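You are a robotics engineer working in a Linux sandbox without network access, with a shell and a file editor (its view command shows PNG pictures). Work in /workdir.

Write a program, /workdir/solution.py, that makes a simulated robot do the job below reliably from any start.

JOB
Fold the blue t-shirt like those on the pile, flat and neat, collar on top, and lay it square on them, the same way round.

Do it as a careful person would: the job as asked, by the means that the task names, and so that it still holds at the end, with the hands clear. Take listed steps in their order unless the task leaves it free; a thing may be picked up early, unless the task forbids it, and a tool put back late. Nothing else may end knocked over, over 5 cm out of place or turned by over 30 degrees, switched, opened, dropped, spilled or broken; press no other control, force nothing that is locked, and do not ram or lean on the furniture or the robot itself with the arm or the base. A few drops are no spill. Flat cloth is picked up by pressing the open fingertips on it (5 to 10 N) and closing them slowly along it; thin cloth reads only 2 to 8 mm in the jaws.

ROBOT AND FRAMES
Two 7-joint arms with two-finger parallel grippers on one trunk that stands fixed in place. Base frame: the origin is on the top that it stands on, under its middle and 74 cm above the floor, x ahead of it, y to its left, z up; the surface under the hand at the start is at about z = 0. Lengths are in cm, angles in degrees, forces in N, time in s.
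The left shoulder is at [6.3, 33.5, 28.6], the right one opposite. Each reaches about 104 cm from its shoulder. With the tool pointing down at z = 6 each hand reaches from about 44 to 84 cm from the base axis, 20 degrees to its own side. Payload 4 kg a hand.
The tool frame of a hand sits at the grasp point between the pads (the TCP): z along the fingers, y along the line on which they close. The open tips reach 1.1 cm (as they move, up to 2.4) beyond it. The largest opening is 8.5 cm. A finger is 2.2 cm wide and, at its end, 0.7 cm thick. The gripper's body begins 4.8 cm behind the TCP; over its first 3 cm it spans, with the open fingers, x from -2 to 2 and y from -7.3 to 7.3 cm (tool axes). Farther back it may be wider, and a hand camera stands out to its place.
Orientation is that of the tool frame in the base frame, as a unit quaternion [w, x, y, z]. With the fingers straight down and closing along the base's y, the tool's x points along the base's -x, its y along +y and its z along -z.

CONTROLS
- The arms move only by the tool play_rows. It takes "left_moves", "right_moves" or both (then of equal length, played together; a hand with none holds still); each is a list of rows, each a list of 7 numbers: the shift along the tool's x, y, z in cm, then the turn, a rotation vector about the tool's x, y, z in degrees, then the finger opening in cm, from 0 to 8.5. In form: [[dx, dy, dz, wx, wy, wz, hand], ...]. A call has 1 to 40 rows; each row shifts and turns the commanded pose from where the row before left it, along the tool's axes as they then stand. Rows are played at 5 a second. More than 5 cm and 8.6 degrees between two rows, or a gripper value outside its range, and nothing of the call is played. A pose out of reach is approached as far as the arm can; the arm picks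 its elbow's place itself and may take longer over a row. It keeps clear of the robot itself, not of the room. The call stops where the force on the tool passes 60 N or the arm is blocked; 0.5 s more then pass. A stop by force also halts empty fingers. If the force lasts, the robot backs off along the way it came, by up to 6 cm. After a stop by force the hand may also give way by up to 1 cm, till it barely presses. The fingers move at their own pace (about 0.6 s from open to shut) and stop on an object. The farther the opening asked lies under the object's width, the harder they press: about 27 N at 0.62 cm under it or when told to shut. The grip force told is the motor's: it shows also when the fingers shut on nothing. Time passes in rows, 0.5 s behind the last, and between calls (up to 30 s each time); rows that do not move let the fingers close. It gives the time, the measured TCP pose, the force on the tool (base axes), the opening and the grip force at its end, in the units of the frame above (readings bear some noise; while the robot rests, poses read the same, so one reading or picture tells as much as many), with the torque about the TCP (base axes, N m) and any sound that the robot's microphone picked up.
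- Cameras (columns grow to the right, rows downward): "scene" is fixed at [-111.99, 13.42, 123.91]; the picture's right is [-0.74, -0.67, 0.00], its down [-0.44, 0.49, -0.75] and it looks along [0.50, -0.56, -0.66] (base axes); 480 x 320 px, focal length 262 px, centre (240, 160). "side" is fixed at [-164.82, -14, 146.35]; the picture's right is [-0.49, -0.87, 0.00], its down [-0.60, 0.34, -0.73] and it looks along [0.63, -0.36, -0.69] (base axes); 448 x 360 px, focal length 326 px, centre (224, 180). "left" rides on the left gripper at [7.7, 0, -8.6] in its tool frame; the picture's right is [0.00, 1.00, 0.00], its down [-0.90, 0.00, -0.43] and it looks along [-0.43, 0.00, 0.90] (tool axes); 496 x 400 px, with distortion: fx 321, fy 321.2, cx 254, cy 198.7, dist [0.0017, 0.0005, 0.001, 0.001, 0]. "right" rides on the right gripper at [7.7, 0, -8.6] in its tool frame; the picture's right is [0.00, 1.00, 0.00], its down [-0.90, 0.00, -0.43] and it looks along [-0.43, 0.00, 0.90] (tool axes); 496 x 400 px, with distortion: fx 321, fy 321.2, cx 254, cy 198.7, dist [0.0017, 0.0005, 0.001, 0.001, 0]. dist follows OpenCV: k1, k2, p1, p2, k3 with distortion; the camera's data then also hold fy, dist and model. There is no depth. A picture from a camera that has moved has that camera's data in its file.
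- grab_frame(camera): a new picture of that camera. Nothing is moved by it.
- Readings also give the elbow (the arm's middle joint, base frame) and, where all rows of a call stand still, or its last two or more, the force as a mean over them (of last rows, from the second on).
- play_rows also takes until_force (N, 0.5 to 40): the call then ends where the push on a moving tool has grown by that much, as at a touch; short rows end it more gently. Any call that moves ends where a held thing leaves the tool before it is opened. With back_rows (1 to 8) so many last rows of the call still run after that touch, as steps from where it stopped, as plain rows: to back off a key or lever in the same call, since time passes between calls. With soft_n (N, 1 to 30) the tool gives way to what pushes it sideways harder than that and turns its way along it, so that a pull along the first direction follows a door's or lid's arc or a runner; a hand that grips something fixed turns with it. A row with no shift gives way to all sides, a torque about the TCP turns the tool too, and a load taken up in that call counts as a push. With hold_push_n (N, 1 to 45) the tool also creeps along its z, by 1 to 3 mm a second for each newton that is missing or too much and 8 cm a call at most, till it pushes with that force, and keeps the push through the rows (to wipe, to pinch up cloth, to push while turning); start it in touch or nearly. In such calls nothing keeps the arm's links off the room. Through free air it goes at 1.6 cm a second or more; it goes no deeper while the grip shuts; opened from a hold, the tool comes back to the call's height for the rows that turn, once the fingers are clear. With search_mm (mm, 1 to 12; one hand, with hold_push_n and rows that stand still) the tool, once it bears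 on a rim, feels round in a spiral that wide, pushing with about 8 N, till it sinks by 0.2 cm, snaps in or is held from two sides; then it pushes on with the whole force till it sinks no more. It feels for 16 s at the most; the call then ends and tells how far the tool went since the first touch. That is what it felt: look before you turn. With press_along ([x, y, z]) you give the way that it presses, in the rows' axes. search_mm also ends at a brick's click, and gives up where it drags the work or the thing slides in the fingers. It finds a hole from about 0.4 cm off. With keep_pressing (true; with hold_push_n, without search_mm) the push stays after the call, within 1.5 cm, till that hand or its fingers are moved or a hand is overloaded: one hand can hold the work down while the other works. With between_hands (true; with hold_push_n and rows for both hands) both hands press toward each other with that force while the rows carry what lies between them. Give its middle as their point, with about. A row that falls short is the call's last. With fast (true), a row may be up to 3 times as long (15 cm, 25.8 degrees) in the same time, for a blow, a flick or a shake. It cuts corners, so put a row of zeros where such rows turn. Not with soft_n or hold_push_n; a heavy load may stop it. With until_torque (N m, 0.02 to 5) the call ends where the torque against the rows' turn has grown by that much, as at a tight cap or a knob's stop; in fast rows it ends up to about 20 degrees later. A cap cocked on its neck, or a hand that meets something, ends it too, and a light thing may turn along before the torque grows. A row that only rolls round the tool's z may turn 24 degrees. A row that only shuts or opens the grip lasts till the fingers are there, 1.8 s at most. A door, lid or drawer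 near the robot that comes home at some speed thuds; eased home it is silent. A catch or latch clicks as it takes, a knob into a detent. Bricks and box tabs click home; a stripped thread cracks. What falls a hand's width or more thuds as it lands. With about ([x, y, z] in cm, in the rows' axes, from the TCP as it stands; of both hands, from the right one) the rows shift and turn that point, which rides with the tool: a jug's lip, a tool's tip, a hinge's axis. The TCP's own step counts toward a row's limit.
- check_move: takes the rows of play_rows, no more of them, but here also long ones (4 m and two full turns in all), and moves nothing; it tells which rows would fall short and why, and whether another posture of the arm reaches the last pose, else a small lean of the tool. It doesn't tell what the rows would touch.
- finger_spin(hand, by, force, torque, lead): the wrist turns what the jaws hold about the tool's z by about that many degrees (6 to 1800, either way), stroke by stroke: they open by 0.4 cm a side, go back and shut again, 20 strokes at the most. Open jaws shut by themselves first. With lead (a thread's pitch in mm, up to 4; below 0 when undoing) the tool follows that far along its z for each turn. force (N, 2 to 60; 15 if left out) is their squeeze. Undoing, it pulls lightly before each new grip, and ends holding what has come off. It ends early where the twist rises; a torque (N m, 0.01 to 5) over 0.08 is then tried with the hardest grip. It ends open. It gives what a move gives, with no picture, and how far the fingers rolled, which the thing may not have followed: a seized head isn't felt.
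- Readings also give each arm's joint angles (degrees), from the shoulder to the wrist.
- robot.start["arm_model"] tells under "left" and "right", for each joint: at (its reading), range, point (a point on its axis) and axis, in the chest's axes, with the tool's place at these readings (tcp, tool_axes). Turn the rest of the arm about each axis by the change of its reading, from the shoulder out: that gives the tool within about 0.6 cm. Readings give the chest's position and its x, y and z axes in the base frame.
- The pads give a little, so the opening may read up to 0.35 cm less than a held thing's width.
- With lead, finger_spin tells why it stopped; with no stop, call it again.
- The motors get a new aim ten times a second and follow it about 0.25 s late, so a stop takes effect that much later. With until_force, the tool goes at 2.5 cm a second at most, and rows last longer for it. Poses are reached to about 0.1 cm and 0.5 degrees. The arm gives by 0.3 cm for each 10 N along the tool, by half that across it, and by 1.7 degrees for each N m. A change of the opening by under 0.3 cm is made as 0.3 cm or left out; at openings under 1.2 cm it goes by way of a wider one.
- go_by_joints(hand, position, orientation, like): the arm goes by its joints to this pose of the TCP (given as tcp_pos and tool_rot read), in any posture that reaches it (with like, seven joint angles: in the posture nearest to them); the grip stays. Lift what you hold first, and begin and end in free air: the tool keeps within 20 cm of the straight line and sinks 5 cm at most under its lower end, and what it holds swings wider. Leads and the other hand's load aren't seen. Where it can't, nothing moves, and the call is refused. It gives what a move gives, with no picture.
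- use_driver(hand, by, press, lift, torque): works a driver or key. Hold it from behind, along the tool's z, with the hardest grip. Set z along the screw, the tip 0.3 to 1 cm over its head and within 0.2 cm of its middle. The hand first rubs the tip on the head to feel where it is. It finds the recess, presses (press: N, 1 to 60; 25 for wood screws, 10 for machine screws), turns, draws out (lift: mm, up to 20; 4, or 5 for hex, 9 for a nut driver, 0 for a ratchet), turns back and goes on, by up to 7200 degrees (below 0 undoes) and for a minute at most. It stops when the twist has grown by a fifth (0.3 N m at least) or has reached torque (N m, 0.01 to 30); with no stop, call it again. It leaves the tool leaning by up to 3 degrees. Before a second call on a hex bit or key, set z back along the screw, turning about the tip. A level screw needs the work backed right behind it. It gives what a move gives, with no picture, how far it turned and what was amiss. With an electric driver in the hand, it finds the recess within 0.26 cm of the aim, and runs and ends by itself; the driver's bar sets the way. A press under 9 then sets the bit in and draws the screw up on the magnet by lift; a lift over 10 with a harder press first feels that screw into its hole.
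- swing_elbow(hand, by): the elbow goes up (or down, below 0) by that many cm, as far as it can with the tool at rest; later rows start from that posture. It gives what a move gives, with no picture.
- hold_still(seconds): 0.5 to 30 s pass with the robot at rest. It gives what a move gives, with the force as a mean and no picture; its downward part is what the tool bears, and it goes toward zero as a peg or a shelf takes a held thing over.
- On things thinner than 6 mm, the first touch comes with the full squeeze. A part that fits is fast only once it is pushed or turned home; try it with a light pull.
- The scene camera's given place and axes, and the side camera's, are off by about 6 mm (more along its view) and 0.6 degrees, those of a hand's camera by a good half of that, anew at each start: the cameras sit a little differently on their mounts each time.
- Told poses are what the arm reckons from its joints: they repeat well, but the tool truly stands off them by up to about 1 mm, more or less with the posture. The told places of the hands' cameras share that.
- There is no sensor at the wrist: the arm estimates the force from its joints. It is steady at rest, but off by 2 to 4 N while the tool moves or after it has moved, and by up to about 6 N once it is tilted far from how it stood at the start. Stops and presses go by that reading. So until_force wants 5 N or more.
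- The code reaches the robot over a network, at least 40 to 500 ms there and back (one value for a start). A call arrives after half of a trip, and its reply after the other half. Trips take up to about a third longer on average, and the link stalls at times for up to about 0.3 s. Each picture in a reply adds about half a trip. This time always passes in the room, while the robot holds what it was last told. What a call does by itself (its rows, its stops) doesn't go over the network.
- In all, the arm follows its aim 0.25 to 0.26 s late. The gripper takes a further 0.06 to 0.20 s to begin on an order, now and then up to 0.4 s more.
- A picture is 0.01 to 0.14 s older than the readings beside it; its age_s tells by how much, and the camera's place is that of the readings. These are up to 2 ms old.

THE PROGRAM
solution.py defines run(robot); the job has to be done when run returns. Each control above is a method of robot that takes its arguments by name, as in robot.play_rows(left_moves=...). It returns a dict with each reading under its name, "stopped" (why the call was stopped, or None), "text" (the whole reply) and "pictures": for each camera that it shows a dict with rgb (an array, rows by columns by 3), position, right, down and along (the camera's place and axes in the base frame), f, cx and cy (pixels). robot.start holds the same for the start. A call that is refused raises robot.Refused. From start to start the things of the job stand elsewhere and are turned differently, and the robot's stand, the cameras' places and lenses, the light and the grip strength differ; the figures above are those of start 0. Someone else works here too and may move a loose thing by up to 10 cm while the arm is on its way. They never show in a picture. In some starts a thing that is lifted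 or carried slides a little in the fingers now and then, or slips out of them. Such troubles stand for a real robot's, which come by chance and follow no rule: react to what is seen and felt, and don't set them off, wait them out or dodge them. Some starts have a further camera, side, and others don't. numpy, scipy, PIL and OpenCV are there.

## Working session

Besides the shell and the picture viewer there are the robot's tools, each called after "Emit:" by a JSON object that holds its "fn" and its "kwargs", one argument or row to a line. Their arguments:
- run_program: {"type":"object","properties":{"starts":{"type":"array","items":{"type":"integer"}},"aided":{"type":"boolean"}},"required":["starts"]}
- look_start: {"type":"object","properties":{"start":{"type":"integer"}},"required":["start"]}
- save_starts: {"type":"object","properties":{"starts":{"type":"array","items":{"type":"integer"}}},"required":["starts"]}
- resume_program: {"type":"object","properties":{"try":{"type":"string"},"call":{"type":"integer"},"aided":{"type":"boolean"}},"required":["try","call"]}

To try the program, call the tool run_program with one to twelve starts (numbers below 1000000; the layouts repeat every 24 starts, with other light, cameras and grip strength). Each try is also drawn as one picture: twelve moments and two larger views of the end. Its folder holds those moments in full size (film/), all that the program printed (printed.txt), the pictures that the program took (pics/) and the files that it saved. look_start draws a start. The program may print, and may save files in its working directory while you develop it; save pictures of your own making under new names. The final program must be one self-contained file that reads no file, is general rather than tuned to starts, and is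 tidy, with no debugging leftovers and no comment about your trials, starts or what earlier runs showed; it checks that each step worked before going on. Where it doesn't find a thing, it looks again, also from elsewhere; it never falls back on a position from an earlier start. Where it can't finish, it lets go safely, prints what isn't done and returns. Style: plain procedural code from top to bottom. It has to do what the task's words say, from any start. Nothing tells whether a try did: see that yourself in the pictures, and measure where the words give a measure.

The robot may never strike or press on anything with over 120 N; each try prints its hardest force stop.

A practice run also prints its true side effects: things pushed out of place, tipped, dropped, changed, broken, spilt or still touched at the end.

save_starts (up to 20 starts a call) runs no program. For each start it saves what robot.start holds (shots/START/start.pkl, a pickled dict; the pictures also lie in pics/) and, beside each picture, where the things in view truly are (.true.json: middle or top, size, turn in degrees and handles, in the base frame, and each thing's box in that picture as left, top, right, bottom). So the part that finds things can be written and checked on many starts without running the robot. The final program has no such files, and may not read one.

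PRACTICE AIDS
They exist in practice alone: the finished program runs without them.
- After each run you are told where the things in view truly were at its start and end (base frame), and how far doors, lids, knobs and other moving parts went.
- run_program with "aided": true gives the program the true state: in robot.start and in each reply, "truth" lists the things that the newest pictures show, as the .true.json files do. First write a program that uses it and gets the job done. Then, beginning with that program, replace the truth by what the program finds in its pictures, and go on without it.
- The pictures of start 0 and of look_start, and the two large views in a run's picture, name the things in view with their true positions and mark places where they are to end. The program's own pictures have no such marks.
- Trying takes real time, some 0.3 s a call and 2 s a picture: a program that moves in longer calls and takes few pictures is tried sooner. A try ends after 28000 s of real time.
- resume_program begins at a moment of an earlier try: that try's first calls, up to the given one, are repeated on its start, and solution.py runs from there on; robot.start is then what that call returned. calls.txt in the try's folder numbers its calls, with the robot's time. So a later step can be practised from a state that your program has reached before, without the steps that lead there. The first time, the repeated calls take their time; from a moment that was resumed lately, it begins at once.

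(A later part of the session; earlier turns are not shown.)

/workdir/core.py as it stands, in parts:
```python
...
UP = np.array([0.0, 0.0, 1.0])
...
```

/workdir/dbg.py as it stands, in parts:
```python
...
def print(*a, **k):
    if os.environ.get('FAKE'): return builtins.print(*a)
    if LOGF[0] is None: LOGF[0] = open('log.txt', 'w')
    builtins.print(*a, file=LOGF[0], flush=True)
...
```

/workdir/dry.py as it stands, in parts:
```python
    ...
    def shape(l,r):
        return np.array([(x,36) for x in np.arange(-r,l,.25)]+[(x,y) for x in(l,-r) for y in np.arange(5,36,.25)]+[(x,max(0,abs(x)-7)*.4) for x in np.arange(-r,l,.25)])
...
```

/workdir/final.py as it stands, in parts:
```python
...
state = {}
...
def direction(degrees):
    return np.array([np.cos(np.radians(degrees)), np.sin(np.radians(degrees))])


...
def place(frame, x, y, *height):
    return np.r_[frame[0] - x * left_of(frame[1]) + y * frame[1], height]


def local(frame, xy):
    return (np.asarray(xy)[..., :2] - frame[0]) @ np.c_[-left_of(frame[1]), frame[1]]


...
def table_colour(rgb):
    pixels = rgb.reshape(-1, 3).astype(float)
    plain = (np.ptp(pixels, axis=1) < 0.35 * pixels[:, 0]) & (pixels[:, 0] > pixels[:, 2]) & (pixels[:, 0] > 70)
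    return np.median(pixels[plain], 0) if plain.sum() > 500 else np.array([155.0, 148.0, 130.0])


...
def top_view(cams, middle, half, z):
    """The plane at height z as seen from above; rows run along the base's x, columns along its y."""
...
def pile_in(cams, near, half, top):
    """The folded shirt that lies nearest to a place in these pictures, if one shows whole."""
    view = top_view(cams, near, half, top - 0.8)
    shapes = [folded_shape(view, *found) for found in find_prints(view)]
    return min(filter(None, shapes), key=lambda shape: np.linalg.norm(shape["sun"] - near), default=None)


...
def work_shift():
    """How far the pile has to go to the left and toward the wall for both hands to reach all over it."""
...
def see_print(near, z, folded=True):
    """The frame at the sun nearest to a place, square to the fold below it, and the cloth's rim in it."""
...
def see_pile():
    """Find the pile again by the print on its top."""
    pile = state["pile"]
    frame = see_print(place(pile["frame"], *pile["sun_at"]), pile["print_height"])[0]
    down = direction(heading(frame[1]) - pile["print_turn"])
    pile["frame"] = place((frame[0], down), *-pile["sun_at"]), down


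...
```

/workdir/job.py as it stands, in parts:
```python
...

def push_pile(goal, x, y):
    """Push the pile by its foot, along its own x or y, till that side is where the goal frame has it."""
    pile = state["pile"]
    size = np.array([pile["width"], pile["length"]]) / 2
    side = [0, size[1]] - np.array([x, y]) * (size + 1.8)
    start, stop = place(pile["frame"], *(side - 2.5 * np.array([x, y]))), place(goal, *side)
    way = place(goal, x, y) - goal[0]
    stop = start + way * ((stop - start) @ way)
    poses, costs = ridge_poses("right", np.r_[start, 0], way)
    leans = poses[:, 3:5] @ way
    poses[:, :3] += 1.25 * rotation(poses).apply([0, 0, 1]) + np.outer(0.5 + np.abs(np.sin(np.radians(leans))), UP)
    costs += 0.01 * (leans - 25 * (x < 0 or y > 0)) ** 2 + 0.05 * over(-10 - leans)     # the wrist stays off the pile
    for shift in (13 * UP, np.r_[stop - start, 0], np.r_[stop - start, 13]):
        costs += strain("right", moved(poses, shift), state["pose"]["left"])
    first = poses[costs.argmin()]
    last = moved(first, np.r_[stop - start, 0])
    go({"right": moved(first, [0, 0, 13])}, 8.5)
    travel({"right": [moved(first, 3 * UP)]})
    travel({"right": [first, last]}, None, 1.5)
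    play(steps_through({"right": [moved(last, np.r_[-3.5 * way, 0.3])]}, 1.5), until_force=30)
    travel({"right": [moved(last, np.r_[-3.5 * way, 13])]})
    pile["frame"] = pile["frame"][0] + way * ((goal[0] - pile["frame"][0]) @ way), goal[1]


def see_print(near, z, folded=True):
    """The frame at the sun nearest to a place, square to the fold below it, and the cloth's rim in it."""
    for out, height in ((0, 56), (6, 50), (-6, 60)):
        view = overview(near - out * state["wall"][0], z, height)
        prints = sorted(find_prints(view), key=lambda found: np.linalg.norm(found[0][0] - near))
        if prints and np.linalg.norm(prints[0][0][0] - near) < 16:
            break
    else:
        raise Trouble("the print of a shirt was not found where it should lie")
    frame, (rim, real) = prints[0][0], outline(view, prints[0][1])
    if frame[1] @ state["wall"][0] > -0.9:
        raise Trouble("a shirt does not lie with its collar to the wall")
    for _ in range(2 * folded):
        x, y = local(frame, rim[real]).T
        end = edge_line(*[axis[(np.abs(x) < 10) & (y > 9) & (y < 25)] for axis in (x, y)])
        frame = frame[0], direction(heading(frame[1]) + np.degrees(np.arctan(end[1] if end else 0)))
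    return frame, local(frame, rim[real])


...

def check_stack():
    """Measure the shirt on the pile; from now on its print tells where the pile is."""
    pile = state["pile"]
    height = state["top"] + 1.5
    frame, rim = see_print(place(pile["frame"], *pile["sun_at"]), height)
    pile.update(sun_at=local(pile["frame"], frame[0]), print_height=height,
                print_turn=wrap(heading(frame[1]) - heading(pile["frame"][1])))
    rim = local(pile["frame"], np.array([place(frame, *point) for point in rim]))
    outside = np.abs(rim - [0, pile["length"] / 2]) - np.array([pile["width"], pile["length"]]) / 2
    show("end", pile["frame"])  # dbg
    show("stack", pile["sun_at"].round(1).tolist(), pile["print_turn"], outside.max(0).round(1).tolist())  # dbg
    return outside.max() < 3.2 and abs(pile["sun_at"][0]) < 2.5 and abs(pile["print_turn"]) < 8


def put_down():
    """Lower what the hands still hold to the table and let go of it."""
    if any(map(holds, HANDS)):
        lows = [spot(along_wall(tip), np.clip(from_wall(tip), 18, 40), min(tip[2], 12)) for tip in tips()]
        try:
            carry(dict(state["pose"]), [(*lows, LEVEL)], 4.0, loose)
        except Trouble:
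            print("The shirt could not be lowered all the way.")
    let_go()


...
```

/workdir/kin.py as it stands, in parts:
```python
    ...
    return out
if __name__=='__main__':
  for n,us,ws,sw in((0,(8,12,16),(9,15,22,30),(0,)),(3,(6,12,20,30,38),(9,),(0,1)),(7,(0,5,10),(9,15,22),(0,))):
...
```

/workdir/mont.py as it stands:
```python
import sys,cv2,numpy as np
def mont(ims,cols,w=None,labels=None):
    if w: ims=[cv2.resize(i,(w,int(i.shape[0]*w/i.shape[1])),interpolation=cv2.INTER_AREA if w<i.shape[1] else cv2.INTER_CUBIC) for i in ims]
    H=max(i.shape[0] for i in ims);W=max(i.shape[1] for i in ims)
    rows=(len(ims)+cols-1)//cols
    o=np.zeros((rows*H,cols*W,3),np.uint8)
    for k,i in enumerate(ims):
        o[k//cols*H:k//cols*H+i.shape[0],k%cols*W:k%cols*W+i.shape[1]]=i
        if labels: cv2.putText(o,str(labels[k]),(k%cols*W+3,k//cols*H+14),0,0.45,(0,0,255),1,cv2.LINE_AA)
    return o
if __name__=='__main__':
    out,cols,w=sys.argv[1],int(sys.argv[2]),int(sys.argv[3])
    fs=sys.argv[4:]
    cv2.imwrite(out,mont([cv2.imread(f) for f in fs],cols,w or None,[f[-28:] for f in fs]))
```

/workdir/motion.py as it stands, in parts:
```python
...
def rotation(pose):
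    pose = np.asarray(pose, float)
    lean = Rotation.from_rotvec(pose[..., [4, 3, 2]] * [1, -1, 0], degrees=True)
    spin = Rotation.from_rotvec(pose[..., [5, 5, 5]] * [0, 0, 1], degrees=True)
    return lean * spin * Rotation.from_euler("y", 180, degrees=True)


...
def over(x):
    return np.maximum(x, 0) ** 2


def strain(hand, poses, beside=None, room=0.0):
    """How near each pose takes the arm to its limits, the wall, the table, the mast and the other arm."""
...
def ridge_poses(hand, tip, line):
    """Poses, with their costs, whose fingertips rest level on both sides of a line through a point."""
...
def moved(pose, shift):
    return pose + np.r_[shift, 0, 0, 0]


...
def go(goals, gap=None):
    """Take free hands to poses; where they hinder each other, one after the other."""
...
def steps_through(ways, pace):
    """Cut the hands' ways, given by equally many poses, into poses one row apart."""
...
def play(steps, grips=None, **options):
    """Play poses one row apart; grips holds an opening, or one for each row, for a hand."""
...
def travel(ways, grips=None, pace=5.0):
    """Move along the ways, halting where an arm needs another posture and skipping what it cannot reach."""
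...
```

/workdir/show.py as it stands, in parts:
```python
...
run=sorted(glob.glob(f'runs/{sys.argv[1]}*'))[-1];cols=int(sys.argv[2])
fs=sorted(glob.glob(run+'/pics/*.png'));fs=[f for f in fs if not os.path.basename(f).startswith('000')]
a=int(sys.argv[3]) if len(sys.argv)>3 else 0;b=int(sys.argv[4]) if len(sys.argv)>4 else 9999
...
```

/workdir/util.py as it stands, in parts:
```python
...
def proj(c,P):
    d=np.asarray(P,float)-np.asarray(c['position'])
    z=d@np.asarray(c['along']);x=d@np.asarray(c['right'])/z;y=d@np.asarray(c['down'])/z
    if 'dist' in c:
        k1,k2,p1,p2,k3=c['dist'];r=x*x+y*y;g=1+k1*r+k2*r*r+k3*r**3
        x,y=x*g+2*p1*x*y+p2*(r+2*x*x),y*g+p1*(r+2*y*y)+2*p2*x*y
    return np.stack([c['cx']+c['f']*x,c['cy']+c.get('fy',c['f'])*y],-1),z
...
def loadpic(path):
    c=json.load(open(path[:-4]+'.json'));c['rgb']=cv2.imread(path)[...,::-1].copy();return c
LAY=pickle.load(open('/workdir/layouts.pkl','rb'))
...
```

Emit:
{"fn": "run_program", "kwargs": {
  "starts": [1001,2002,3003,4004,5005,6006,7007,8008,9009,10010,11011,12012]
}}

```text
start 1001: the program ran to its end; ended at 252 s after 92 calls; force stops 0; side effects: none; picture: runs/048_start1001/film.png
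truly, at the start (base frame, cm): blue t-shirt middle [26.2, -13.7, 3.3], its own corners (two of the hem, then the upper outer ends) [[17.3, -33.6, 0.2], [13.6, 3.1, 0.2], [36.4, -5.6, 0.1], [35.3, -17.9, 0.1]], the middle of its top edge [29.9, -14.0, 7.3], 25% lying open; folded blue t-shirt middle [18.3, -58.6, 2.9], turned -89.0 degrees; folded blue t-shirt middle [20.0, -58.2, 0.9], turned -92.0 degrees
truly, at the end (base frame, cm): blue t-shirt middle [16.5, -57.4, 4.9], its own corners (two of the hem, then the upper outer ends) [[27.0, -52.7, 5.3], [27.4, -60.8, 4.3], [21.1, -52.3, 4.0], [22.0, -59.3, 5.1]], the middle of its top edge [35.3, -55.9, 4.1], 30% lying open; folded blue t-shirt middle [17.8, -57.5, 2.9], turned -90.0 degrees; folded blue t-shirt middle [19.4, -57.9, 0.9], turned -91.0 degrees

start 2002: the program ran to its end; ended at 256 s after 91 calls; force stops 0; side effects: none; picture: runs/048_start2002/film.png
truly, at the start (base frame, cm): blue t-shirt middle [28.7, -14.5, 3.3], its own corners (two of the hem, then the upper outer ends) [[19.0, -34.0, 0.2], [16.9, 2.9, 0.2], [39.3, -6.9, 0.1], [37.6, -19.1, 0.1]], the middle of its top edge [32.4, -15.0, 7.3], 25% lying open; folded blue t-shirt middle [17.7, -59.1, 2.9], turned -90.0 degrees; folded blue t-shirt middle [19.4, -58.8, 0.9], turned -93.0 degrees
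truly, at the end (base frame, cm): blue t-shirt middle [15.0, -60.1, 4.9], its own corners (two of the hem, then the upper outer ends) [[25.9, -54.5, 4.8], [24.1, -62.1, 4.5], [18.2, -55.2, 4.0], [21.4, -60.6, 5.4]], the middle of its top edge [33.8, -58.2, 4.1], 30% lying open; folded blue t-shirt middle [17.1, -58.7, 2.9], turned -89.0 degrees; folded blue t-shirt middle [18.6, -58.5, 0.9], turned -90.0 degrees
The shirt is on the pile, but not square on it.

start 3003: the program ran to its end; ended at 257 s after 97 calls; force stops 0; side effects: none; picture: runs/048_start3003/film.png
truly, at the start (base frame, cm): blue t-shirt middle [30.5, -18.6, 3.3], its own corners (two of the hem, then the upper outer ends) [[19.4, -37.3, 0.2], [20.0, -0.4, 0.2], [41.6, -11.8, 0.1], [39.1, -23.8, 0.1]], the middle of its top edge [34.2, -19.3, 7.3], 25% lying open; folded blue t-shirt middle [16.7, -58.9, 2.9], turned -89.0 degrees; folded blue t-shirt middle [18.4, -58.4, 0.9], turned -91.0 degrees
truly, at the end (base frame, cm): blue t-shirt middle [14.8, -57.8, 4.9], its own corners (two of the hem, then the upper outer ends) [[23.4, -47.7, 4.4], [25.5, -56.5, 4.4], [21.1, -51.1, 4.0], [19.9, -59.5, 5.4]], the middle of its top edge [33.4, -58.1, 4.1], 31% lying open; folded blue t-shirt middle [15.8, -57.8, 2.9], turned -89.0 degrees; folded blue t-shirt middle [17.2, -57.5, 0.9], turned -90.0 degrees

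start 4004: the program ran to its end; ended at 266 s after 94 calls; force stops 0; side effects: none; picture: runs/048_start4004/film.png
truly, at the start (base frame, cm): blue t-shirt middle [31.1, -18.5, 3.3], its own corners (two of the hem, then the upper outer ends) [[20.0, -37.2, 0.2], [20.6, -0.3, 0.2], [42.3, -11.7, 0.1], [39.7, -23.7, 0.1]], the middle of its top edge [34.8, -19.2, 7.3], 25% lying open; folded blue t-shirt middle [17.3, -59.6, 2.9], turned -89.0 degrees; folded blue t-shirt middle [19.0, -59.1, 0.9], turned -91.0 degrees
truly, at the end (base frame, cm): blue t-shirt middle [14.7, -58.4, 4.9], its own corners (two of the hem, then the upper outer ends) [[27.7, -52.7, 5.0], [25.9, -59.9, 4.1], [20.2, -53.8, 4.0], [20.3, -63.0, 4.9]], the middle of its top edge [33.0, -58.5, 4.1], 29% lying open; folded blue t-shirt middle [16.0, -58.3, 2.9], turned -90.0 degrees; folded blue t-shirt middle [17.3, -58.3, 0.9], turned -90.0 degrees

start 5005: the program ran to its end; ended at 215 s after 79 calls; force stops 0; side effects: none; picture: runs/048_start5005/film.png
truly, at the start (base frame, cm): blue t-shirt middle [33.7, -20.2, 3.3], its own corners (two of the hem, then the upper outer ends) [[38.4, -41.5, 0.2], [13.6, -14.1, 0.2], [37.1, -7.6, 0.1], [43.5, -18.2, 0.1]], the middle of its top edge [36.9, -18.2, 7.3], 25% lying open; folded blue t-shirt middle [57.5, -53.9, 2.9], turned -45.0 degrees; folded blue t-shirt middle [58.5, -52.5, 0.9], turned -48.0 degrees
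truly, at the end (base frame, cm): blue t-shirt middle [56.2, -55.8, 4.9], its own corners (two of the hem, then the upper outer ends) [[59.2, -42.5, 5.3], [64.4, -49.4, 4.4], [57.2, -48.6, 4.0], [63.2, -52.2, 4.8]], the middle of its top edge [70.2, -42.7, 4.1], 31% lying open; folded blue t-shirt middle [56.9, -54.6, 2.9], turned -44.0 degrees; folded blue t-shirt middle [58.2, -53.1, 0.9], turned -46.0 degrees

start 6006: the program ran to its end; ended at 257 s after 81 calls; force stops 0; side effects: none; picture: runs/048_start6006/film.png
truly, at the start (base frame, cm): blue t-shirt middle [34.7, -17.3, 3.3], its own corners (two of the hem, then the upper outer ends) [[42.3, -37.7, 0.2], [13.9, -14.2, 0.2], [36.3, -4.4, 0.1], [44.1, -13.9, 0.1]], the middle of its top edge [37.5, -14.9, 7.3], 25% lying open; folded blue t-shirt middle [53.4, -58.2, 2.9], turned -44.0 degrees; folded blue t-shirt middle [54.3, -56.6, 0.9], turned -46.0 degrees
truly, at the end (base frame, cm): blue t-shirt middle [52.1, -59.3, 4.9], its own corners (two of the hem, then the upper outer ends) [[56.4, -46.4, 4.5], [60.9, -52.0, 4.2], [52.6, -52.5, 4.0], [58.7, -58.2, 4.9]], the middle of its top edge [64.7, -45.3, 4.1], 30% lying open; folded blue t-shirt middle [52.5, -58.8, 2.9], turned -43.0 degrees; folded blue t-shirt middle [53.3, -57.1, 0.9], turned -45.0 degrees

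start 7007: the program ran to its end; ended at 246 s after 84 calls; force stops 0; side effects: none; picture: runs/048_start7007/film.png
truly, at the start (base frame, cm): blue t-shirt middle [33.5, -22.7, 3.3], its own corners (two of the hem, then the upper outer ends) [[36.6, -44.2, 0.2], [13.9, -15.2, 0.2], [37.8, -10.4, 0.1], [43.4, -21.4, 0.1]], the middle of its top edge [36.8, -21.0, 7.3], 25% lying open; folded blue t-shirt middle [53.4, -58.2, 2.9], turned -43.0 degrees; folded blue t-shirt middle [54.2, -56.6, 0.9], turned -45.0 degrees
truly, at the end (base frame, cm): blue t-shirt middle [51.6, -59.0, 4.9], its own corners (two of the hem, then the upper outer ends) [[55.9, -44.9, 4.9], [60.7, -52.5, 4.4], [53.1, -50.8, 4.0], [55.2, -57.2, 5.7]], the middle of its top edge [64.0, -44.6, 4.1], 30% lying open; folded blue t-shirt middle [52.5, -58.8, 2.9], turned -42.0 degrees; folded blue t-shirt middle [53.2, -57.1, 0.9], turned -44.0 degrees

start 8008: the program ran to its end; ended at 228 s after 78 calls; force stops 0; side effects: none; picture: runs/048_start8008/film.png
truly, at the start (base frame, cm): blue t-shirt middle [33.8, -20.1, 3.3], its own corners (two of the hem, then the upper outer ends) [[37.7, -41.5, 0.2], [14.0, -13.2, 0.2], [37.8, -7.6, 0.1], [43.7, -18.4, 0.1]], the middle of its top edge [37.1, -18.2, 7.3], 25% lying open; folded blue t-shirt middle [59.1, -51.7, 2.9], turned -47.0 degrees; folded blue t-shirt middle [60.2, -50.5, 0.9], turned -49.0 degrees
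truly, at the end (base frame, cm): blue t-shirt middle [57.2, -52.8, 4.8], its own corners (two of the hem, then the upper outer ends) [[63.9, -41.7, 4.3], [66.4, -47.8, 4.4], [57.4, -47.1, 4.0], [63.4, -43.2, 4.0]], the middle of its top edge [71.0, -39.9, 4.1], 31% lying open; folded blue t-shirt middle [58.2, -52.5, 2.9], turned -46.0 degrees; folded blue t-shirt middle [59.3, -50.8, 0.9], turned -48.0 degrees

start 9009: the program ran to its end; ended at 249 s after 92 calls; force stops 0; side effects: none; picture: runs/048_start9009/film.png
truly, at the start (base frame, cm): blue t-shirt middle [36.0, -23.1, 3.3], its own corners (two of the hem, then the upper outer ends) [[41.5, -44.2, 0.2], [15.7, -17.7, 0.2], [39.0, -10.4, 0.1], [45.7, -20.7, 0.1]], the middle of its top edge [39.1, -21.0, 7.3], 25% lying open; folded blue t-shirt middle [57.9, -60.2, 2.9], turned -44.0 degrees; folded blue t-shirt middle [58.7, -58.6, 0.9], turned -46.0 degrees
truly, at the end (base frame, cm): blue t-shirt middle [56.6, -62.4, 5.0], its own corners (two of the hem, then the upper outer ends) [[64.5, -52.8, 4.1], [64.0, -56.2, 4.3], [56.4, -55.9, 4.0], [63.1, -60.4, 4.8]], the middle of its top edge [68.9, -48.0, 4.1], 29% lying open; folded blue t-shirt middle [57.3, -61.2, 2.9], turned -43.0 degrees; folded blue t-shirt middle [58.2, -59.5, 0.9], turned -44.0 degrees

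start 10010: the program ran to its end; ended at 226 s after 85 calls; force stops 0; side effects: none; picture: runs/048_start10010/film.png
truly, at the start (base frame, cm): blue t-shirt middle [38.8, -23.8, 3.3], its own corners (two of the hem, then the upper outer ends) [[45.1, -44.6, 0.2], [18.3, -19.2, 0.2], [41.3, -11.0, 0.1], [48.4, -21.0, 0.1]], the middle of its top edge [41.8, -21.6, 7.3], 25% lying open; folded blue t-shirt middle [55.9, -61.8, 2.9], turned -46.0 degrees; folded blue t-shirt middle [56.9, -60.5, 0.9], turned -49.0 degrees
truly, at the end (base frame, cm): blue t-shirt middle [55.1, -63.0, 5.0], its own corners (two of the hem, then the upper outer ends) [[59.8, -48.8, 4.5], [62.9, -56.9, 4.3], [57.1, -55.8, 4.0], [61.8, -59.1, 5.3]], the middle of its top edge [68.9, -49.8, 4.1], 31% lying open; folded blue t-shirt middle [55.1, -62.4, 2.9], turned -45.0 degrees; folded blue t-shirt middle [56.3, -60.8, 0.9], turned -46.0 degrees

start 11011: the program ran to its end; ended at 218 s after 81 calls; force stops 0; side effects: none; picture: runs/048_start11011/film.png
truly, at the start (base frame, cm): blue t-shirt middle [31.8, -23.2, 3.3], its own corners (two of the hem, then the upper outer ends) [[37.6, -44.2, 0.2], [11.5, -18.0, 0.2], [34.7, -10.5, 0.1], [41.6, -20.6, 0.1]], the middle of its top edge [34.9, -21.1, 7.3], 25% lying open; folded blue t-shirt middle [56.0, -54.7, 2.9], turned -45.0 degrees; folded blue t-shirt middle [56.9, -53.3, 0.9], turned -48.0 degrees
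truly, at the end (base frame, cm): blue t-shirt middle [55.1, -55.7, 4.9], its own corners (two of the hem, then the upper outer ends) [[61.9, -42.5, 4.1], [63.1, -49.1, 4.4], [54.3, -47.9, 4.0], [59.6, -53.8, 5.7]], the middle of its top edge [68.0, -41.3, 3.7], 30% lying open; folded blue t-shirt middle [55.2, -55.4, 2.9], turned -44.0 degrees; folded blue t-shirt middle [56.5, -53.9, 0.9], turned -46.0 degrees

start 12012: the program ran to its end; ended at 239 s after 82 calls; force stops 0; side effects: none; picture: runs/048_start12012/film.png
truly, at the start (base frame, cm): blue t-shirt middle [32.8, -20.7, 3.3], its own corners (two of the hem, then the upper outer ends) [[39.4, -41.4, 0.2], [12.3, -16.4, 0.2], [35.1, -7.8, 0.1], [42.4, -17.7, 0.1]], the middle of its top edge [35.8, -18.4, 7.3], 25% lying open; folded blue t-shirt middle [53.4, -58.2, 2.9], turned -44.0 degrees; folded blue t-shirt middle [54.3, -56.6, 0.9], turned -46.0 degrees
truly, at the end (base frame, cm): blue t-shirt middle [51.8, -61.0, 4.8], its own corners (two of the hem, then the upper outer ends) [[56.7, -48.2, 4.4], [58.7, -56.0, 4.4], [51.2, -53.5, 4.0], [60.0, -58.2, 5.0]], the middle of its top edge [65.9, -46.9, 4.2], 31% lying open; folded blue t-shirt middle [52.8, -59.3, 2.9], turned -43.0 degrees; folded blue t-shirt middle [53.7, -57.5, 0.9], turned -44.0 degrees
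```

```bash
cd /workdir; cat >> ends.txt <<'E'
048 1001 17.8 -57.5 -90
048 2002 17.1 -58.7 -89
048 3003 15.8 -57.8 -89
048 4004 16.0 -58.3 -90
048 5005 56.9 -54.6 -44
048 6006 52.5 -58.8 -43
048 7007 52.5 -58.8 -42
048 8008 58.2 -52.5 -46
048 9009 57.3 -61.2 -43
048 10010 55.1 -62.4 -45
048 11011 55.2 -55.4 -44
048 12012 52.8 -59.3 -43
E
python3 ze.py 048 4 9
```

```text
1001 outline beyond the pile: left 1.3 right -0.1 collar 0.3 fold -0.9 | size 29.8 x 36.6
2002 outline beyond the pile: left -0.6 right 3.9 collar -0.2 fold -0.2 | size 31.9 x 36.9
3003 outline beyond the pile: left 0.9 right 0.4 collar 0.1 fold -0.8 | size 29.9 x 36.4
4004 outline beyond the pile: left 0.6 right 0.1 collar -0.5 fold 0.3 | size 29.3 x 37.0
5005 outline beyond the pile: left -0.1 right 1.7 collar 0.5 fold 0.5 | size 30.2 x 38.2
6006 outline beyond the pile: left 0.8 right -0.3 collar 0.8 fold -1.6 | size 29.1 x 36.4
7007 outline beyond the pile: left 2.0 right -0.2 collar 0.7 fold -0.8 | size 30.4 x 37.1
8008 outline beyond the pile: left 1.7 right 0.1 collar 0.8 fold 0.2 | size 30.4 x 38.2
9009 outline beyond the pile: left 0.0 right 0.1 collar 0.4 fold 0.1 | size 28.8 x 37.7
10010 outline beyond the pile: left 0.4 right 0.9 collar 0.8 fold -0.0 | size 29.9 x 38.0
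11011 outline beyond the pile: left 0.1 right 0.1 collar 1.4 fold -1.0 | size 28.9 x 37.6
12012 outline beyond the pile: left 0.1 right 1.5 collar 1.0 fold 1.0 | size 30.2 x 39.1
```

View /workdir/v/a.png

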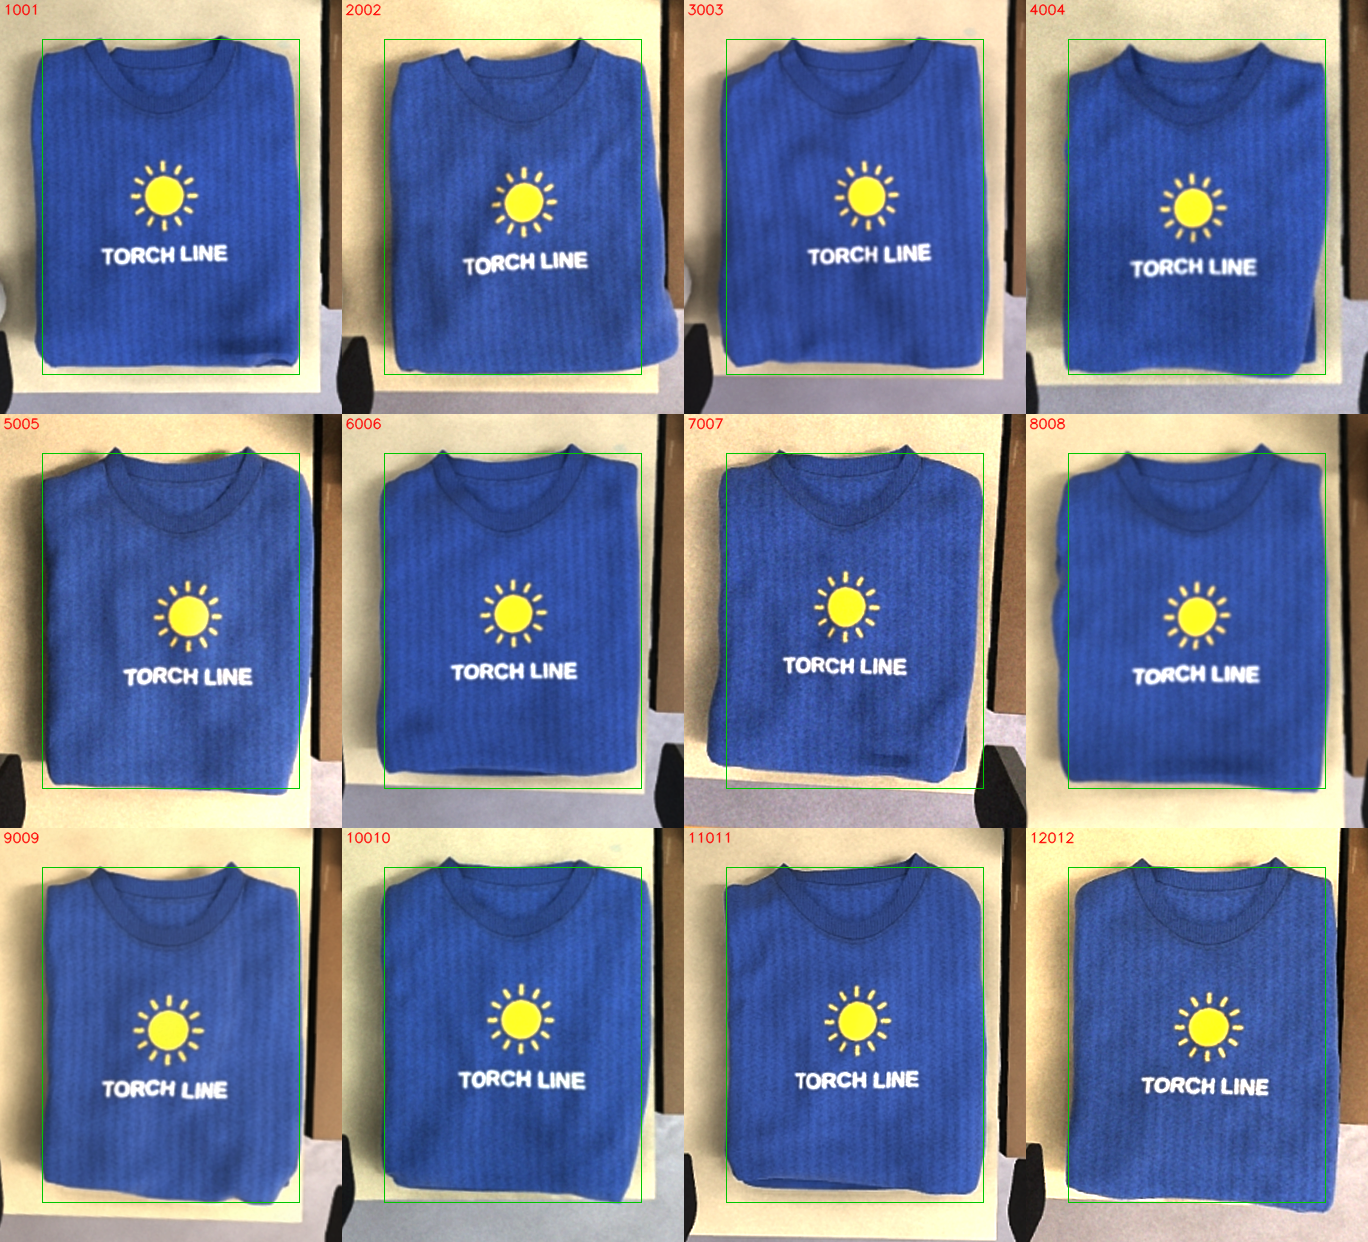

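```bash
cd /workdir; sed -n 62,91p runs/048_start2002/calls.txt | tr '\n' ';'; echo; ls runs/048_start2002/pics | grep png | tr '\n' ' '; cat dbg.py | cut -c1-220
```

```text
62 159.4 s play_rows;63 160.7 s hold_still;64 163.1 s swing_elbow;65 170.9 s play_rows;66 174.1 s play_rows;67 176.1 s play_rows;68 178.4 s play_rows;69 188.2 s play_rows;70 196.7 s play_rows;71 198.5 s play_rows;72 207.6 s play_rows;73 215.8 s play_rows;74 216.9 s play_rows;75 219.7 s play_rows;76 219.8 s grab_frame;77 221.1 s play_rows;78 222.9 s swing_elbow;79 225.5 s play_rows;80 226.6 s play_rows;81 229.7 s play_rows;82 231.8 s play_rows;83 233.8 s play_rows;84 240.2 s play_rows;85 241.4 s play_rows;86 245.6 s play_rows;87 247.6 s play_rows;88 249.6 s play_rows;89 251.7 s play_rows;90 255.9 s play_rows;91 256.1 s grab_frame;
000_left.png 000_right.png 000_scene.png 000_side.png 002_left.png 003_right.png 006_right.png 014_left.png 017_left.png 023_right.png 037_left.png 052_right.png 071_right.png 074_left.png 100_right.png 117_right.png 

import time, builtins, traceback, sys
LOGF = [None]
def print(*a, **k):
    if os.environ.get('FAKE'): return builtins.print(*a)
    if LOGF[0] is None: LOGF[0] = open('log.txt', 'w')
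    builtins.print(*a, file=LOGF[0], flush=True)
def guarded(f):
    def g(robot):
        try: f(robot)
        except Exception as e:
            print(traceback.format_exc()); builtins.print('EXC', repr(e)[:150])
    return g
T0 = time.time()
TB = {}
def table(ang, D, pile):
    n = direction(ang); t = left_of(n)
    TB.update(n=n, t=t, D=D, u0=np.array(pile[:2]) @ t, ang=ang); state['wall'] = (n, D)
def T(u, w, z=None):
    p = TB['t'] * (u + TB['u0']) + TB['n'] * (TB['D'] - w)
    return p if z is None else np.r_[p, z]
def UW(p):
    p = np.array(p, float)
    if not TB: return p[:3].round(1).tolist()
    return np.r_[p[:2] @ TB['t'] - TB['u0'], TB['D'] - p[:2] @ TB['n'], p[2:3]].round(1).tolist()
def log(tag):
    r = state['reply']
    print(f"[{time.time()-T0:.0f}s t={r.get('t')}] {tag}", r['stopped'] or '', *[f"{h[0]}:{UW(r[h+'_tcp_pos'])} {state['pose'][h][3:].round().astype(int).tolist()} F{np.round(r[h+'_ft_force']).astype(int).tolist()} o{r[h
    print('      J', *[f"{np.round(r[h+'_joint angles']).astype(int).tolist()} dE{np.linalg.norm(arm_joints(h,state['pose'][h][None])[0][0]-r[h+'_elbow']):.0f} c{strain(h,state['pose'][h][None],state['pose'][other(h)])[0
def log_truth(r):
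    for t in r.get('truth', []):
        if t['name'] == 'blue t-shirt':
            s = f"   own {[UW(c) for c in t['own_corners']]} neck {UW(t['neck'])} open {t['lies_open']} top {t['top_z']}"
            if s != state.get('tr'): print(s); state['tr'] = s
        if t['name'].startswith('folded') and t['centre'][2] > 2: print('   slab', UW(t['centre']), round(t['yaw'] + 90 - TB['ang'], 1))
def begin(robot):
    state.update(robot=robot, pose={}, opening={}, grip={}, white={})
    note(robot.start)
    state['grip'] = {h: (0.0 if state['opening'][h] < 1.5 else min(8.5, state['opening'][h])) for h in HANDS}
def snap(*cams):
    for c in cams:
        try: picture(c)
        except state['robot'].Refused: pass
def hold(s):
    note(state['robot'].hold_still(seconds=s)); log('hold')

def log_plan(ways, choices):
    for h in choices:
        c = [strain(h, p[None], q)[0] for p, q in zip(ways[h], ways[other(h)])]
        if max(c) > 8 or VERBOSE: print('   plan', h, np.round(c).astype(int).tolist(), 'worst', UW(ways[h][int(np.argmax(c))]), ways[h][int(np.argmax(c))][3:].round())
VERBOSE = False

import pickle, os
NK = [0]
def keep(cam):
    NK[0] += 1
    pickle.dump((cam, dict(state['pose']), state.get('wall')), open(f'cam{NK[0]:02d}.pkl', 'wb'))
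    print('   cam', NK[0])
def truth_table(robot):
    tr = robot.start.get('truth')
    if not tr: return
    pile = max((t for t in tr if t['name'].startswith('folded')), key=lambda t: t['centre'][2], default=None)
    if pile: print('   true pile', UW(pile['centre']), pile['yaw'] + 90 - TB['ang'])
def anchor(xy):
    w = state['wall']; table(heading(w[0]), w[1], xy); state['wall'] = w
    print('   R', UW(SHOULDER['right']), 'pole', UW([0, 0]), 'L', UW(SHOULDER['left']))
def film(*cams):
    for c in cams or ('scene',):
        try: log_truth(state['robot'].grab_frame(camera=c))
        except state['robot'].Refused: pass
def show(tag, *xs):
    def f(x):
        if isinstance(x, dict): return {k: f(v) for k, v in x.items() if k not in ('cloth', 'view')}
        if isinstance(x, tuple) and len(x) == 2 and np.shape(x[0]) == np.shape(x[1]) == (2,): return ('F', UW(x[0]), round(float(wrap(heading(-x[1]) - heading(state['wall'][0]))), 1))
        if isinstance(x, (list, tuple)): return [f(v) for v in x]
        if isinstance(x, np.ndarray): return UW(x) if x.ndim == 1 else x.round(1).tolist()
        return round(float(x), 2) if isinstance(x, (float, np.floating)) else x
    print('   *', tag, *[f(x) for x in xs], flush=True)

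def predict(steps, first):
    state['pred'] = {}
    if not state.get('wall'): return
    for h, poses in steps.items():
        q = np.array([state['reply'][h + '_joint angles']], float); w = 99
        for p in poses[first:first + 40]:
            q = follow(h, q, p); w = min(w, from_wall(linkage(h, q)[0][0, 3]))
        state['pred'][h] = q[0], w

def stereo():
    if os.environ.get('FAKE') or not V.stereo: return
    fr = state['pile']['frame']; near = place(fr, 0, 18)
    overview(near, 5, 52); p0 = state['pose']['right'].copy(); n = NK[0]
    for dx, dy in ((-9, -2), (-5, -9), (4, -7)):
        travel({'right': [moved(p0, np.r_[place(fr, dx, dy) - fr[0], 0])]}, None, 9); picture('right')
    film('right'); show('stereo', fr, n)
```

```bash
cd /workdir && cat > off.py <<'E'
# off.py RUN_DIR... : redo the program's own measurements offline on a clean run
import sys,glob,numpy as np,sol_046 as S
from util import *
def cam(p,white={}):
    c=loadpic(p);h=p.split('_')[-1][:-4];r=p.rsplit('/',1)[0]
    w=S.table_colour(loadpic(f'{r}/000_{h}.png')['rgb']);c['rgb']=np.clip(c['rgb']*(140/w),0,255).astype(np.uint8)
    c['position']=np.array(c['position'],float);c['free']=np.ones(c['rgb'].shape[:2],np.uint8);c['free'][330:]=0;return c
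def printframe(c,near,z):
    S.overview=lambda n,z,h:S.top_view([c],n,45,z)
    return S.see_print(near,z)
def measure(r):
    s=int(r.split('start')[1]);ps=[p for p in sorted(glob.glob(r+'/pics/*.png')) if p.endswith(('left.png','right.png'))]
    L=LAY[s%24];n=S.direction(45 if L['a']>20 else 0);S.state['wall']=(n,45 if L['a']>20 else 65)
    c0=np.array(L['pile']['centre'][:2]);pile=S.pile_in([cam(ps[4])],c0,35,3.9)
    pile.update(sun_at=S.local(pile['frame'],pile['sun']),print_height=3.1,print_turn=0.);S.state.update(pile=pile,top=3.9)
    left,back=S.work_shift();k=-3 if s%24==7 else -4
    pile['frame']=S.place(pile['frame'],left,-back),pile['frame'][1]
    S.overview=lambda n,z,h:S.top_view([cam(ps[k])],n,45,z);S.see_pile()
    fr,rim=printframe(cam(ps[k+2]),S.place(pile['frame'],*pile['sun_at']),5.4)
    return pile,S.local(pile['frame'],np.array([S.place(fr,*p) for p in rim]))
if __name__=='__main__':
  for r in sys.argv[1:]:
    try:
        pile,rim=measure(r);x,y=rim.T;w=pile['width']/2
        print(r[5:],'pile %.1f x %.1f | left %.1f @%2.0f right %.1f @%2.0f | width %.1f | collar %.1f end %.1f'%(2*w,pile['length'],x.max()-w,y[x.argmax()],-x.min()-w,y[x.argmin()],np.ptp(x),-y.min(),y.max()-pile['length']))
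    except Exception as e: print(r,'?',repr(e)[:60])
E
python3 off.py runs/046_* runs/047_* runs/048_*
```

```text
046_start200 pile 26.9 x 34.7 | left 2.0 @31 right 0.0 @14 | width 29.0 | collar 0.7 end -0.3
046_start201 pile 27.7 x 35.6 | left 1.4 @21 right 1.2 @21 | width 30.3 | collar 1.7 end -0.5
046_start202 pile 27.3 x 35.3 | left 0.6 @ 5 right 0.1 @12 | width 28.1 | collar 1.3 end -0.1
046_start203 pile 27.5 x 35.4 | left 0.8 @28 right 1.0 @29 | width 29.4 | collar 1.2 end 0.5
046_start204 pile 27.3 x 35.2 | left 1.0 @29 right 0.6 @27 | width 28.8 | collar 1.3 end 0.2
046_start205 pile 27.1 x 34.8 | left 0.8 @31 right 1.8 @ 5 | width 29.6 | collar 1.4 end 0.6
046_start206 pile 27.3 x 35.1 | left 0.8 @ 5 right 0.8 @25 | width 29.0 | collar 1.8 end -0.0
046_start207 pile 28.0 x 35.8 | left 1.2 @10 right 0.2 @15 | width 29.4 | collar 1.8 end 0.5
046_start208 pile 27.2 x 35.0 | left 1.2 @11 right -0.0 @ 5 | width 28.4 | collar 1.4 end 0.8
046_start209 pile 26.8 x 34.6 | left 0.6 @ 9 right 1.6 @18 | width 29.0 | collar 0.1 end -0.2
046_start210 pile 27.3 x 35.1 | left 0.8 @32 right 1.1 @20 | width 29.2 | collar 1.6 end 0.9
046_start211 pile 27.6 x 35.5 | left 1.2 @10 right 0.5 @25 | width 29.3 | collar 1.2 end 0.9
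047_start212 pile 27.0 x 34.8 | left 0.6 @13 right 1.7 @28 | width 29.4 | collar 1.4 end 0.2
047_start213 pile 27.2 x 35.1 | left 1.7 @29 right 0.1 @20 | width 29.0 | collar 1.9 end 0.1
047_start214 pile 27.4 x 35.2 | left 1.5 @ 5 right 1.2 @22 | width 30.1 | collar 1.1 end 0.1
047_start215 pile 27.1 x 34.9 | left 0.5 @11 right 0.8 @23 | width 28.5 | collar 1.4 end 0.3
047_start216 pile 27.2 x 35.0 | left 1.0 @28 right 0.8 @ 5 | width 29.0 | collar 1.0 end 0.5
047_start217 pile 27.4 x 35.4 | left 1.1 @ 5 right 0.2 @19 | width 28.7 | collar 1.4 end 0.5
047_start218 pile 27.0 x 34.7 | left 0.9 @31 right 1.1 @20 | width 29.0 | collar -0.0 end 0.2
047_start219 pile 27.1 x 34.9 | left 1.1 @10 right 0.7 @19 | width 29.0 | collar 1.9 end 0.0
047_start220 pile 27.2 x 35.1 | left 1.4 @32 right 0.3 @ 7 | width 28.9 | collar 1.0 end 1.9
047_start221 pile 27.2 x 35.0 | left 0.9 @ 3 right 0.5 @16 | width 28.7 | collar 1.6 end -0.1
047_start222 pile 27.4 x 35.3 | left 1.4 @ 6 right 0.7 @27 | width 29.5 | collar 0.9 end 0.3
047_start223 pile 27.1 x 34.9 | left 0.5 @31 right 1.2 @14 | width 28.7 | collar 1.2 end 0.3
048_start1001 pile 27.2 x 35.2 | left 1.3 @10 right 0.9 @22 | width 29.4 | collar 1.3 end -0.1
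048_start10010 pile 27.6 x 35.6 | left 1.1 @11 right 1.4 @ 5 | width 30.1 | collar 1.3 end 0.3
048_start11011 pile 27.0 x 34.9 | left 0.8 @ 3 right 0.9 @19 | width 28.8 | collar 2.1 end -0.3
048_start12012 pile 27.6 x 35.5 | left 1.0 @33 right 1.4 @22 | width 30.0 | collar 1.2 end 1.6
048_start2002 pile 27.4 x 35.4 | left 0.4 @13 right 3.7 @32 | width 31.5 | collar 0.7 end 0.2
048_start3003 pile 27.1 x 34.9 | left 1.6 @27 right 0.8 @26 | width 29.5 | collar 1.0 end -0.1
048_start4004 pile 27.2 x 35.1 | left 1.0 @29 right 0.8 @13 | width 29.1 | collar 0.7 end 0.5
048_start5005 pile 27.6 x 35.5 | left 0.7 @ 4 right 1.3 @ 8 | width 29.6 | collar 1.2 end 0.9
048_start6006 pile 27.1 x 34.8 | left 1.2 @28 right 0.7 @21 | width 28.9 | collar 1.3 end -0.4
048_start7007 pile 27.1 x 34.9 | left 1.9 @31 right 1.0 @ 4 | width 30.0 | collar 1.4 end 0.2
048_start8008 pile 27.6 x 35.5 | left 2.3 @16 right 0.7 @22 | width 30.6 | collar 1.8 end 0.3
048_start9009 pile 27.2 x 35.0 | left 0.8 @30 right 0.5 @19 | width 28.5 | collar 1.2 end 0.8
```

```bash
cd /workdir && cp job.py job_046.py && cp motion.py motion_046.py && cp core.py core_046.py && python3 - <<'E'
s=open('job.py').read()
a=s.index('def push_pile(');b=s.index('def see_print(')
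print(s[a:b])
new='''def push(start, way, distance, height, gap, lean):
    """Push level from a point with the flat of the right hand's fingers, their tips at a height."""
    poses, costs = ridge_poses("right", np.r_[start, height], way)
    leans = poses[:, 3:5] @ way
    poses[:, :3] += 0.0175 * gap ** 2 * rotation(poses).apply([0, 0, 1])
    poses[:, 2] += np.abs(np.sin(np.radians(leans)))
    costs += 0.01 * (leans - lean) ** 2 + 0.05 * over(-10 - leans)      # the wrist stays off the pile
    for shift in (13 * UP, np.r_[distance * way, 0], np.r_[distance * way, 13]):
        costs += strain("right", moved(poses, shift), state["pose"]["left"])
    first = poses[costs.argmin()]
    last = moved(first, np.r_[distance * way, 0])
    go({"right": moved(first, [0, 0, 13])}, gap)
    travel({"right": [moved(first, 3 * UP)]})
    travel({"right": [first, last]}, None, 1.5)
    play(steps_through({"right": [moved(last, np.r_[-3.5 * way, 0.3])]}, 1.5), until_force=30)
    travel({"right": [moved(last, np.r_[-3.5 * way, 13])]})


def push_pile(goal, x, y):
    """Push the pile by its foot, along its own x or y, till that side is where the goal frame has it."""
    pile = state["pile"]
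    size = np.array([pile["width"], pile["length"]]) / 2
    side = [0, size[1]] - np.array([x, y]) * (size + 1.8)
    start, stop = place(pile["frame"], *(side - 2.5 * np.array([x, y]))), place(goal, *side)
    way = place(goal, x, y) - goal[0]
    push(start, way, (stop - start) @ way, 0.5, 8.5, 25 * (x < 0 or y > 0))
    pile["frame"] = pile["frame"][0] + way * ((goal[0] - pile["frame"][0]) @ way), goal[1]


'''
s=s[:a]+new+s[b:]
a=s.index('def check_stack(');b=s.index('def put_down(')
print(s[a:b])
open('job.py','w').write(s)
E
python3 - <<'E'
import off,pickle
pile,rim=off.measure('runs/048_start2002');print(pile)
E
```

```text
def push_pile(goal, x, y):
    """Push the pile by its foot, along its own x or y, till that side is where the goal frame has it."""
    pile = state["pile"]
    size = np.array([pile["width"], pile["length"]]) / 2
    side = [0, size[1]] - np.array([x, y]) * (size + 1.8)
    start, stop = place(pile["frame"], *(side - 2.5 * np.array([x, y]))), place(goal, *side)
    way = place(goal, x, y) - goal[0]
    stop = start + way * ((stop - start) @ way)
    poses, costs = ridge_poses("right", np.r_[start, 0], way)
    leans = poses[:, 3:5] @ way
    poses[:, :3] += 1.25 * rotation(poses).apply([0, 0, 1]) + np.outer(0.5 + np.abs(np.sin(np.radians(leans))), UP)
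    costs += 0.01 * (leans - 25 * (x < 0 or y > 0)) ** 2 + 0.05 * over(-10 - leans)     # the wrist stays off the pile
    for shift in (13 * UP, np.r_[stop - start, 0], np.r_[stop - start, 13]):
        costs += strain("right", moved(poses, shift), state["pose"]["left"])
    first = poses[costs.argmin()]
    last = moved(first, np.r_[stop - start, 0])
    go({"right": moved(first, [0, 0, 13])}, 8.5)
    travel({"right": [moved(first, 3 * UP)]})
    travel({"right": [first, last]}, None, 1.5)
    play(steps_through({"right": [moved(last, np.r_[-3.5 * way, 0.3])]}, 1.5), until_force=30)
    travel({"right": [moved(last, np.r_[-3.5 * way, 13])]})
    pile["frame"] = pile["frame"][0] + way * ((goal[0] - pile["frame"][0]) @ way), goal[1]



def check_stack():
    """Measure the shirt on the pile; from now on its print tells where the pile is."""
    pile = state["pile"]
    height = state["top"] + 1.5
    frame, rim = see_print(place(pile["frame"], *pile["sun_at"]), height)
    pile.update(sun_at=local(pile["frame"], frame[0]), print_height=height,
                print_turn=wrap(heading(frame[1]) - heading(pile["frame"][1])))
    rim = local(pile["frame"], np.array([place(frame, *point) for point in rim]))
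    outside = np.abs(rim - [0, pile["length"] / 2]) - np.array([pile["width"], pile["length"]]) / 2
    show("end", pile["frame"])  # dbg
    show("stack", pile["sun_at"].round(1).tolist(), pile["print_turn"], outside.max(0).round(1).tolist())  # dbg
    return outside.max() < 3.2 and abs(pile["sun_at"][0]) < 2.5 and abs(pile["print_turn"]) < 8



{'frame': (array([ 54.31098066, -47.44160251]), array([-0.99825828, -0.05899504])), 'sun': array([ 16.36294118, -58.76529412]), 'width': np.float64(27.400000000000006), 'length': np.float64(35.42878123590524), 'sun_at': array([-0.06529412, 19.16584006]), 'print_height': 3.1, 'print_turn': 0.0}
```

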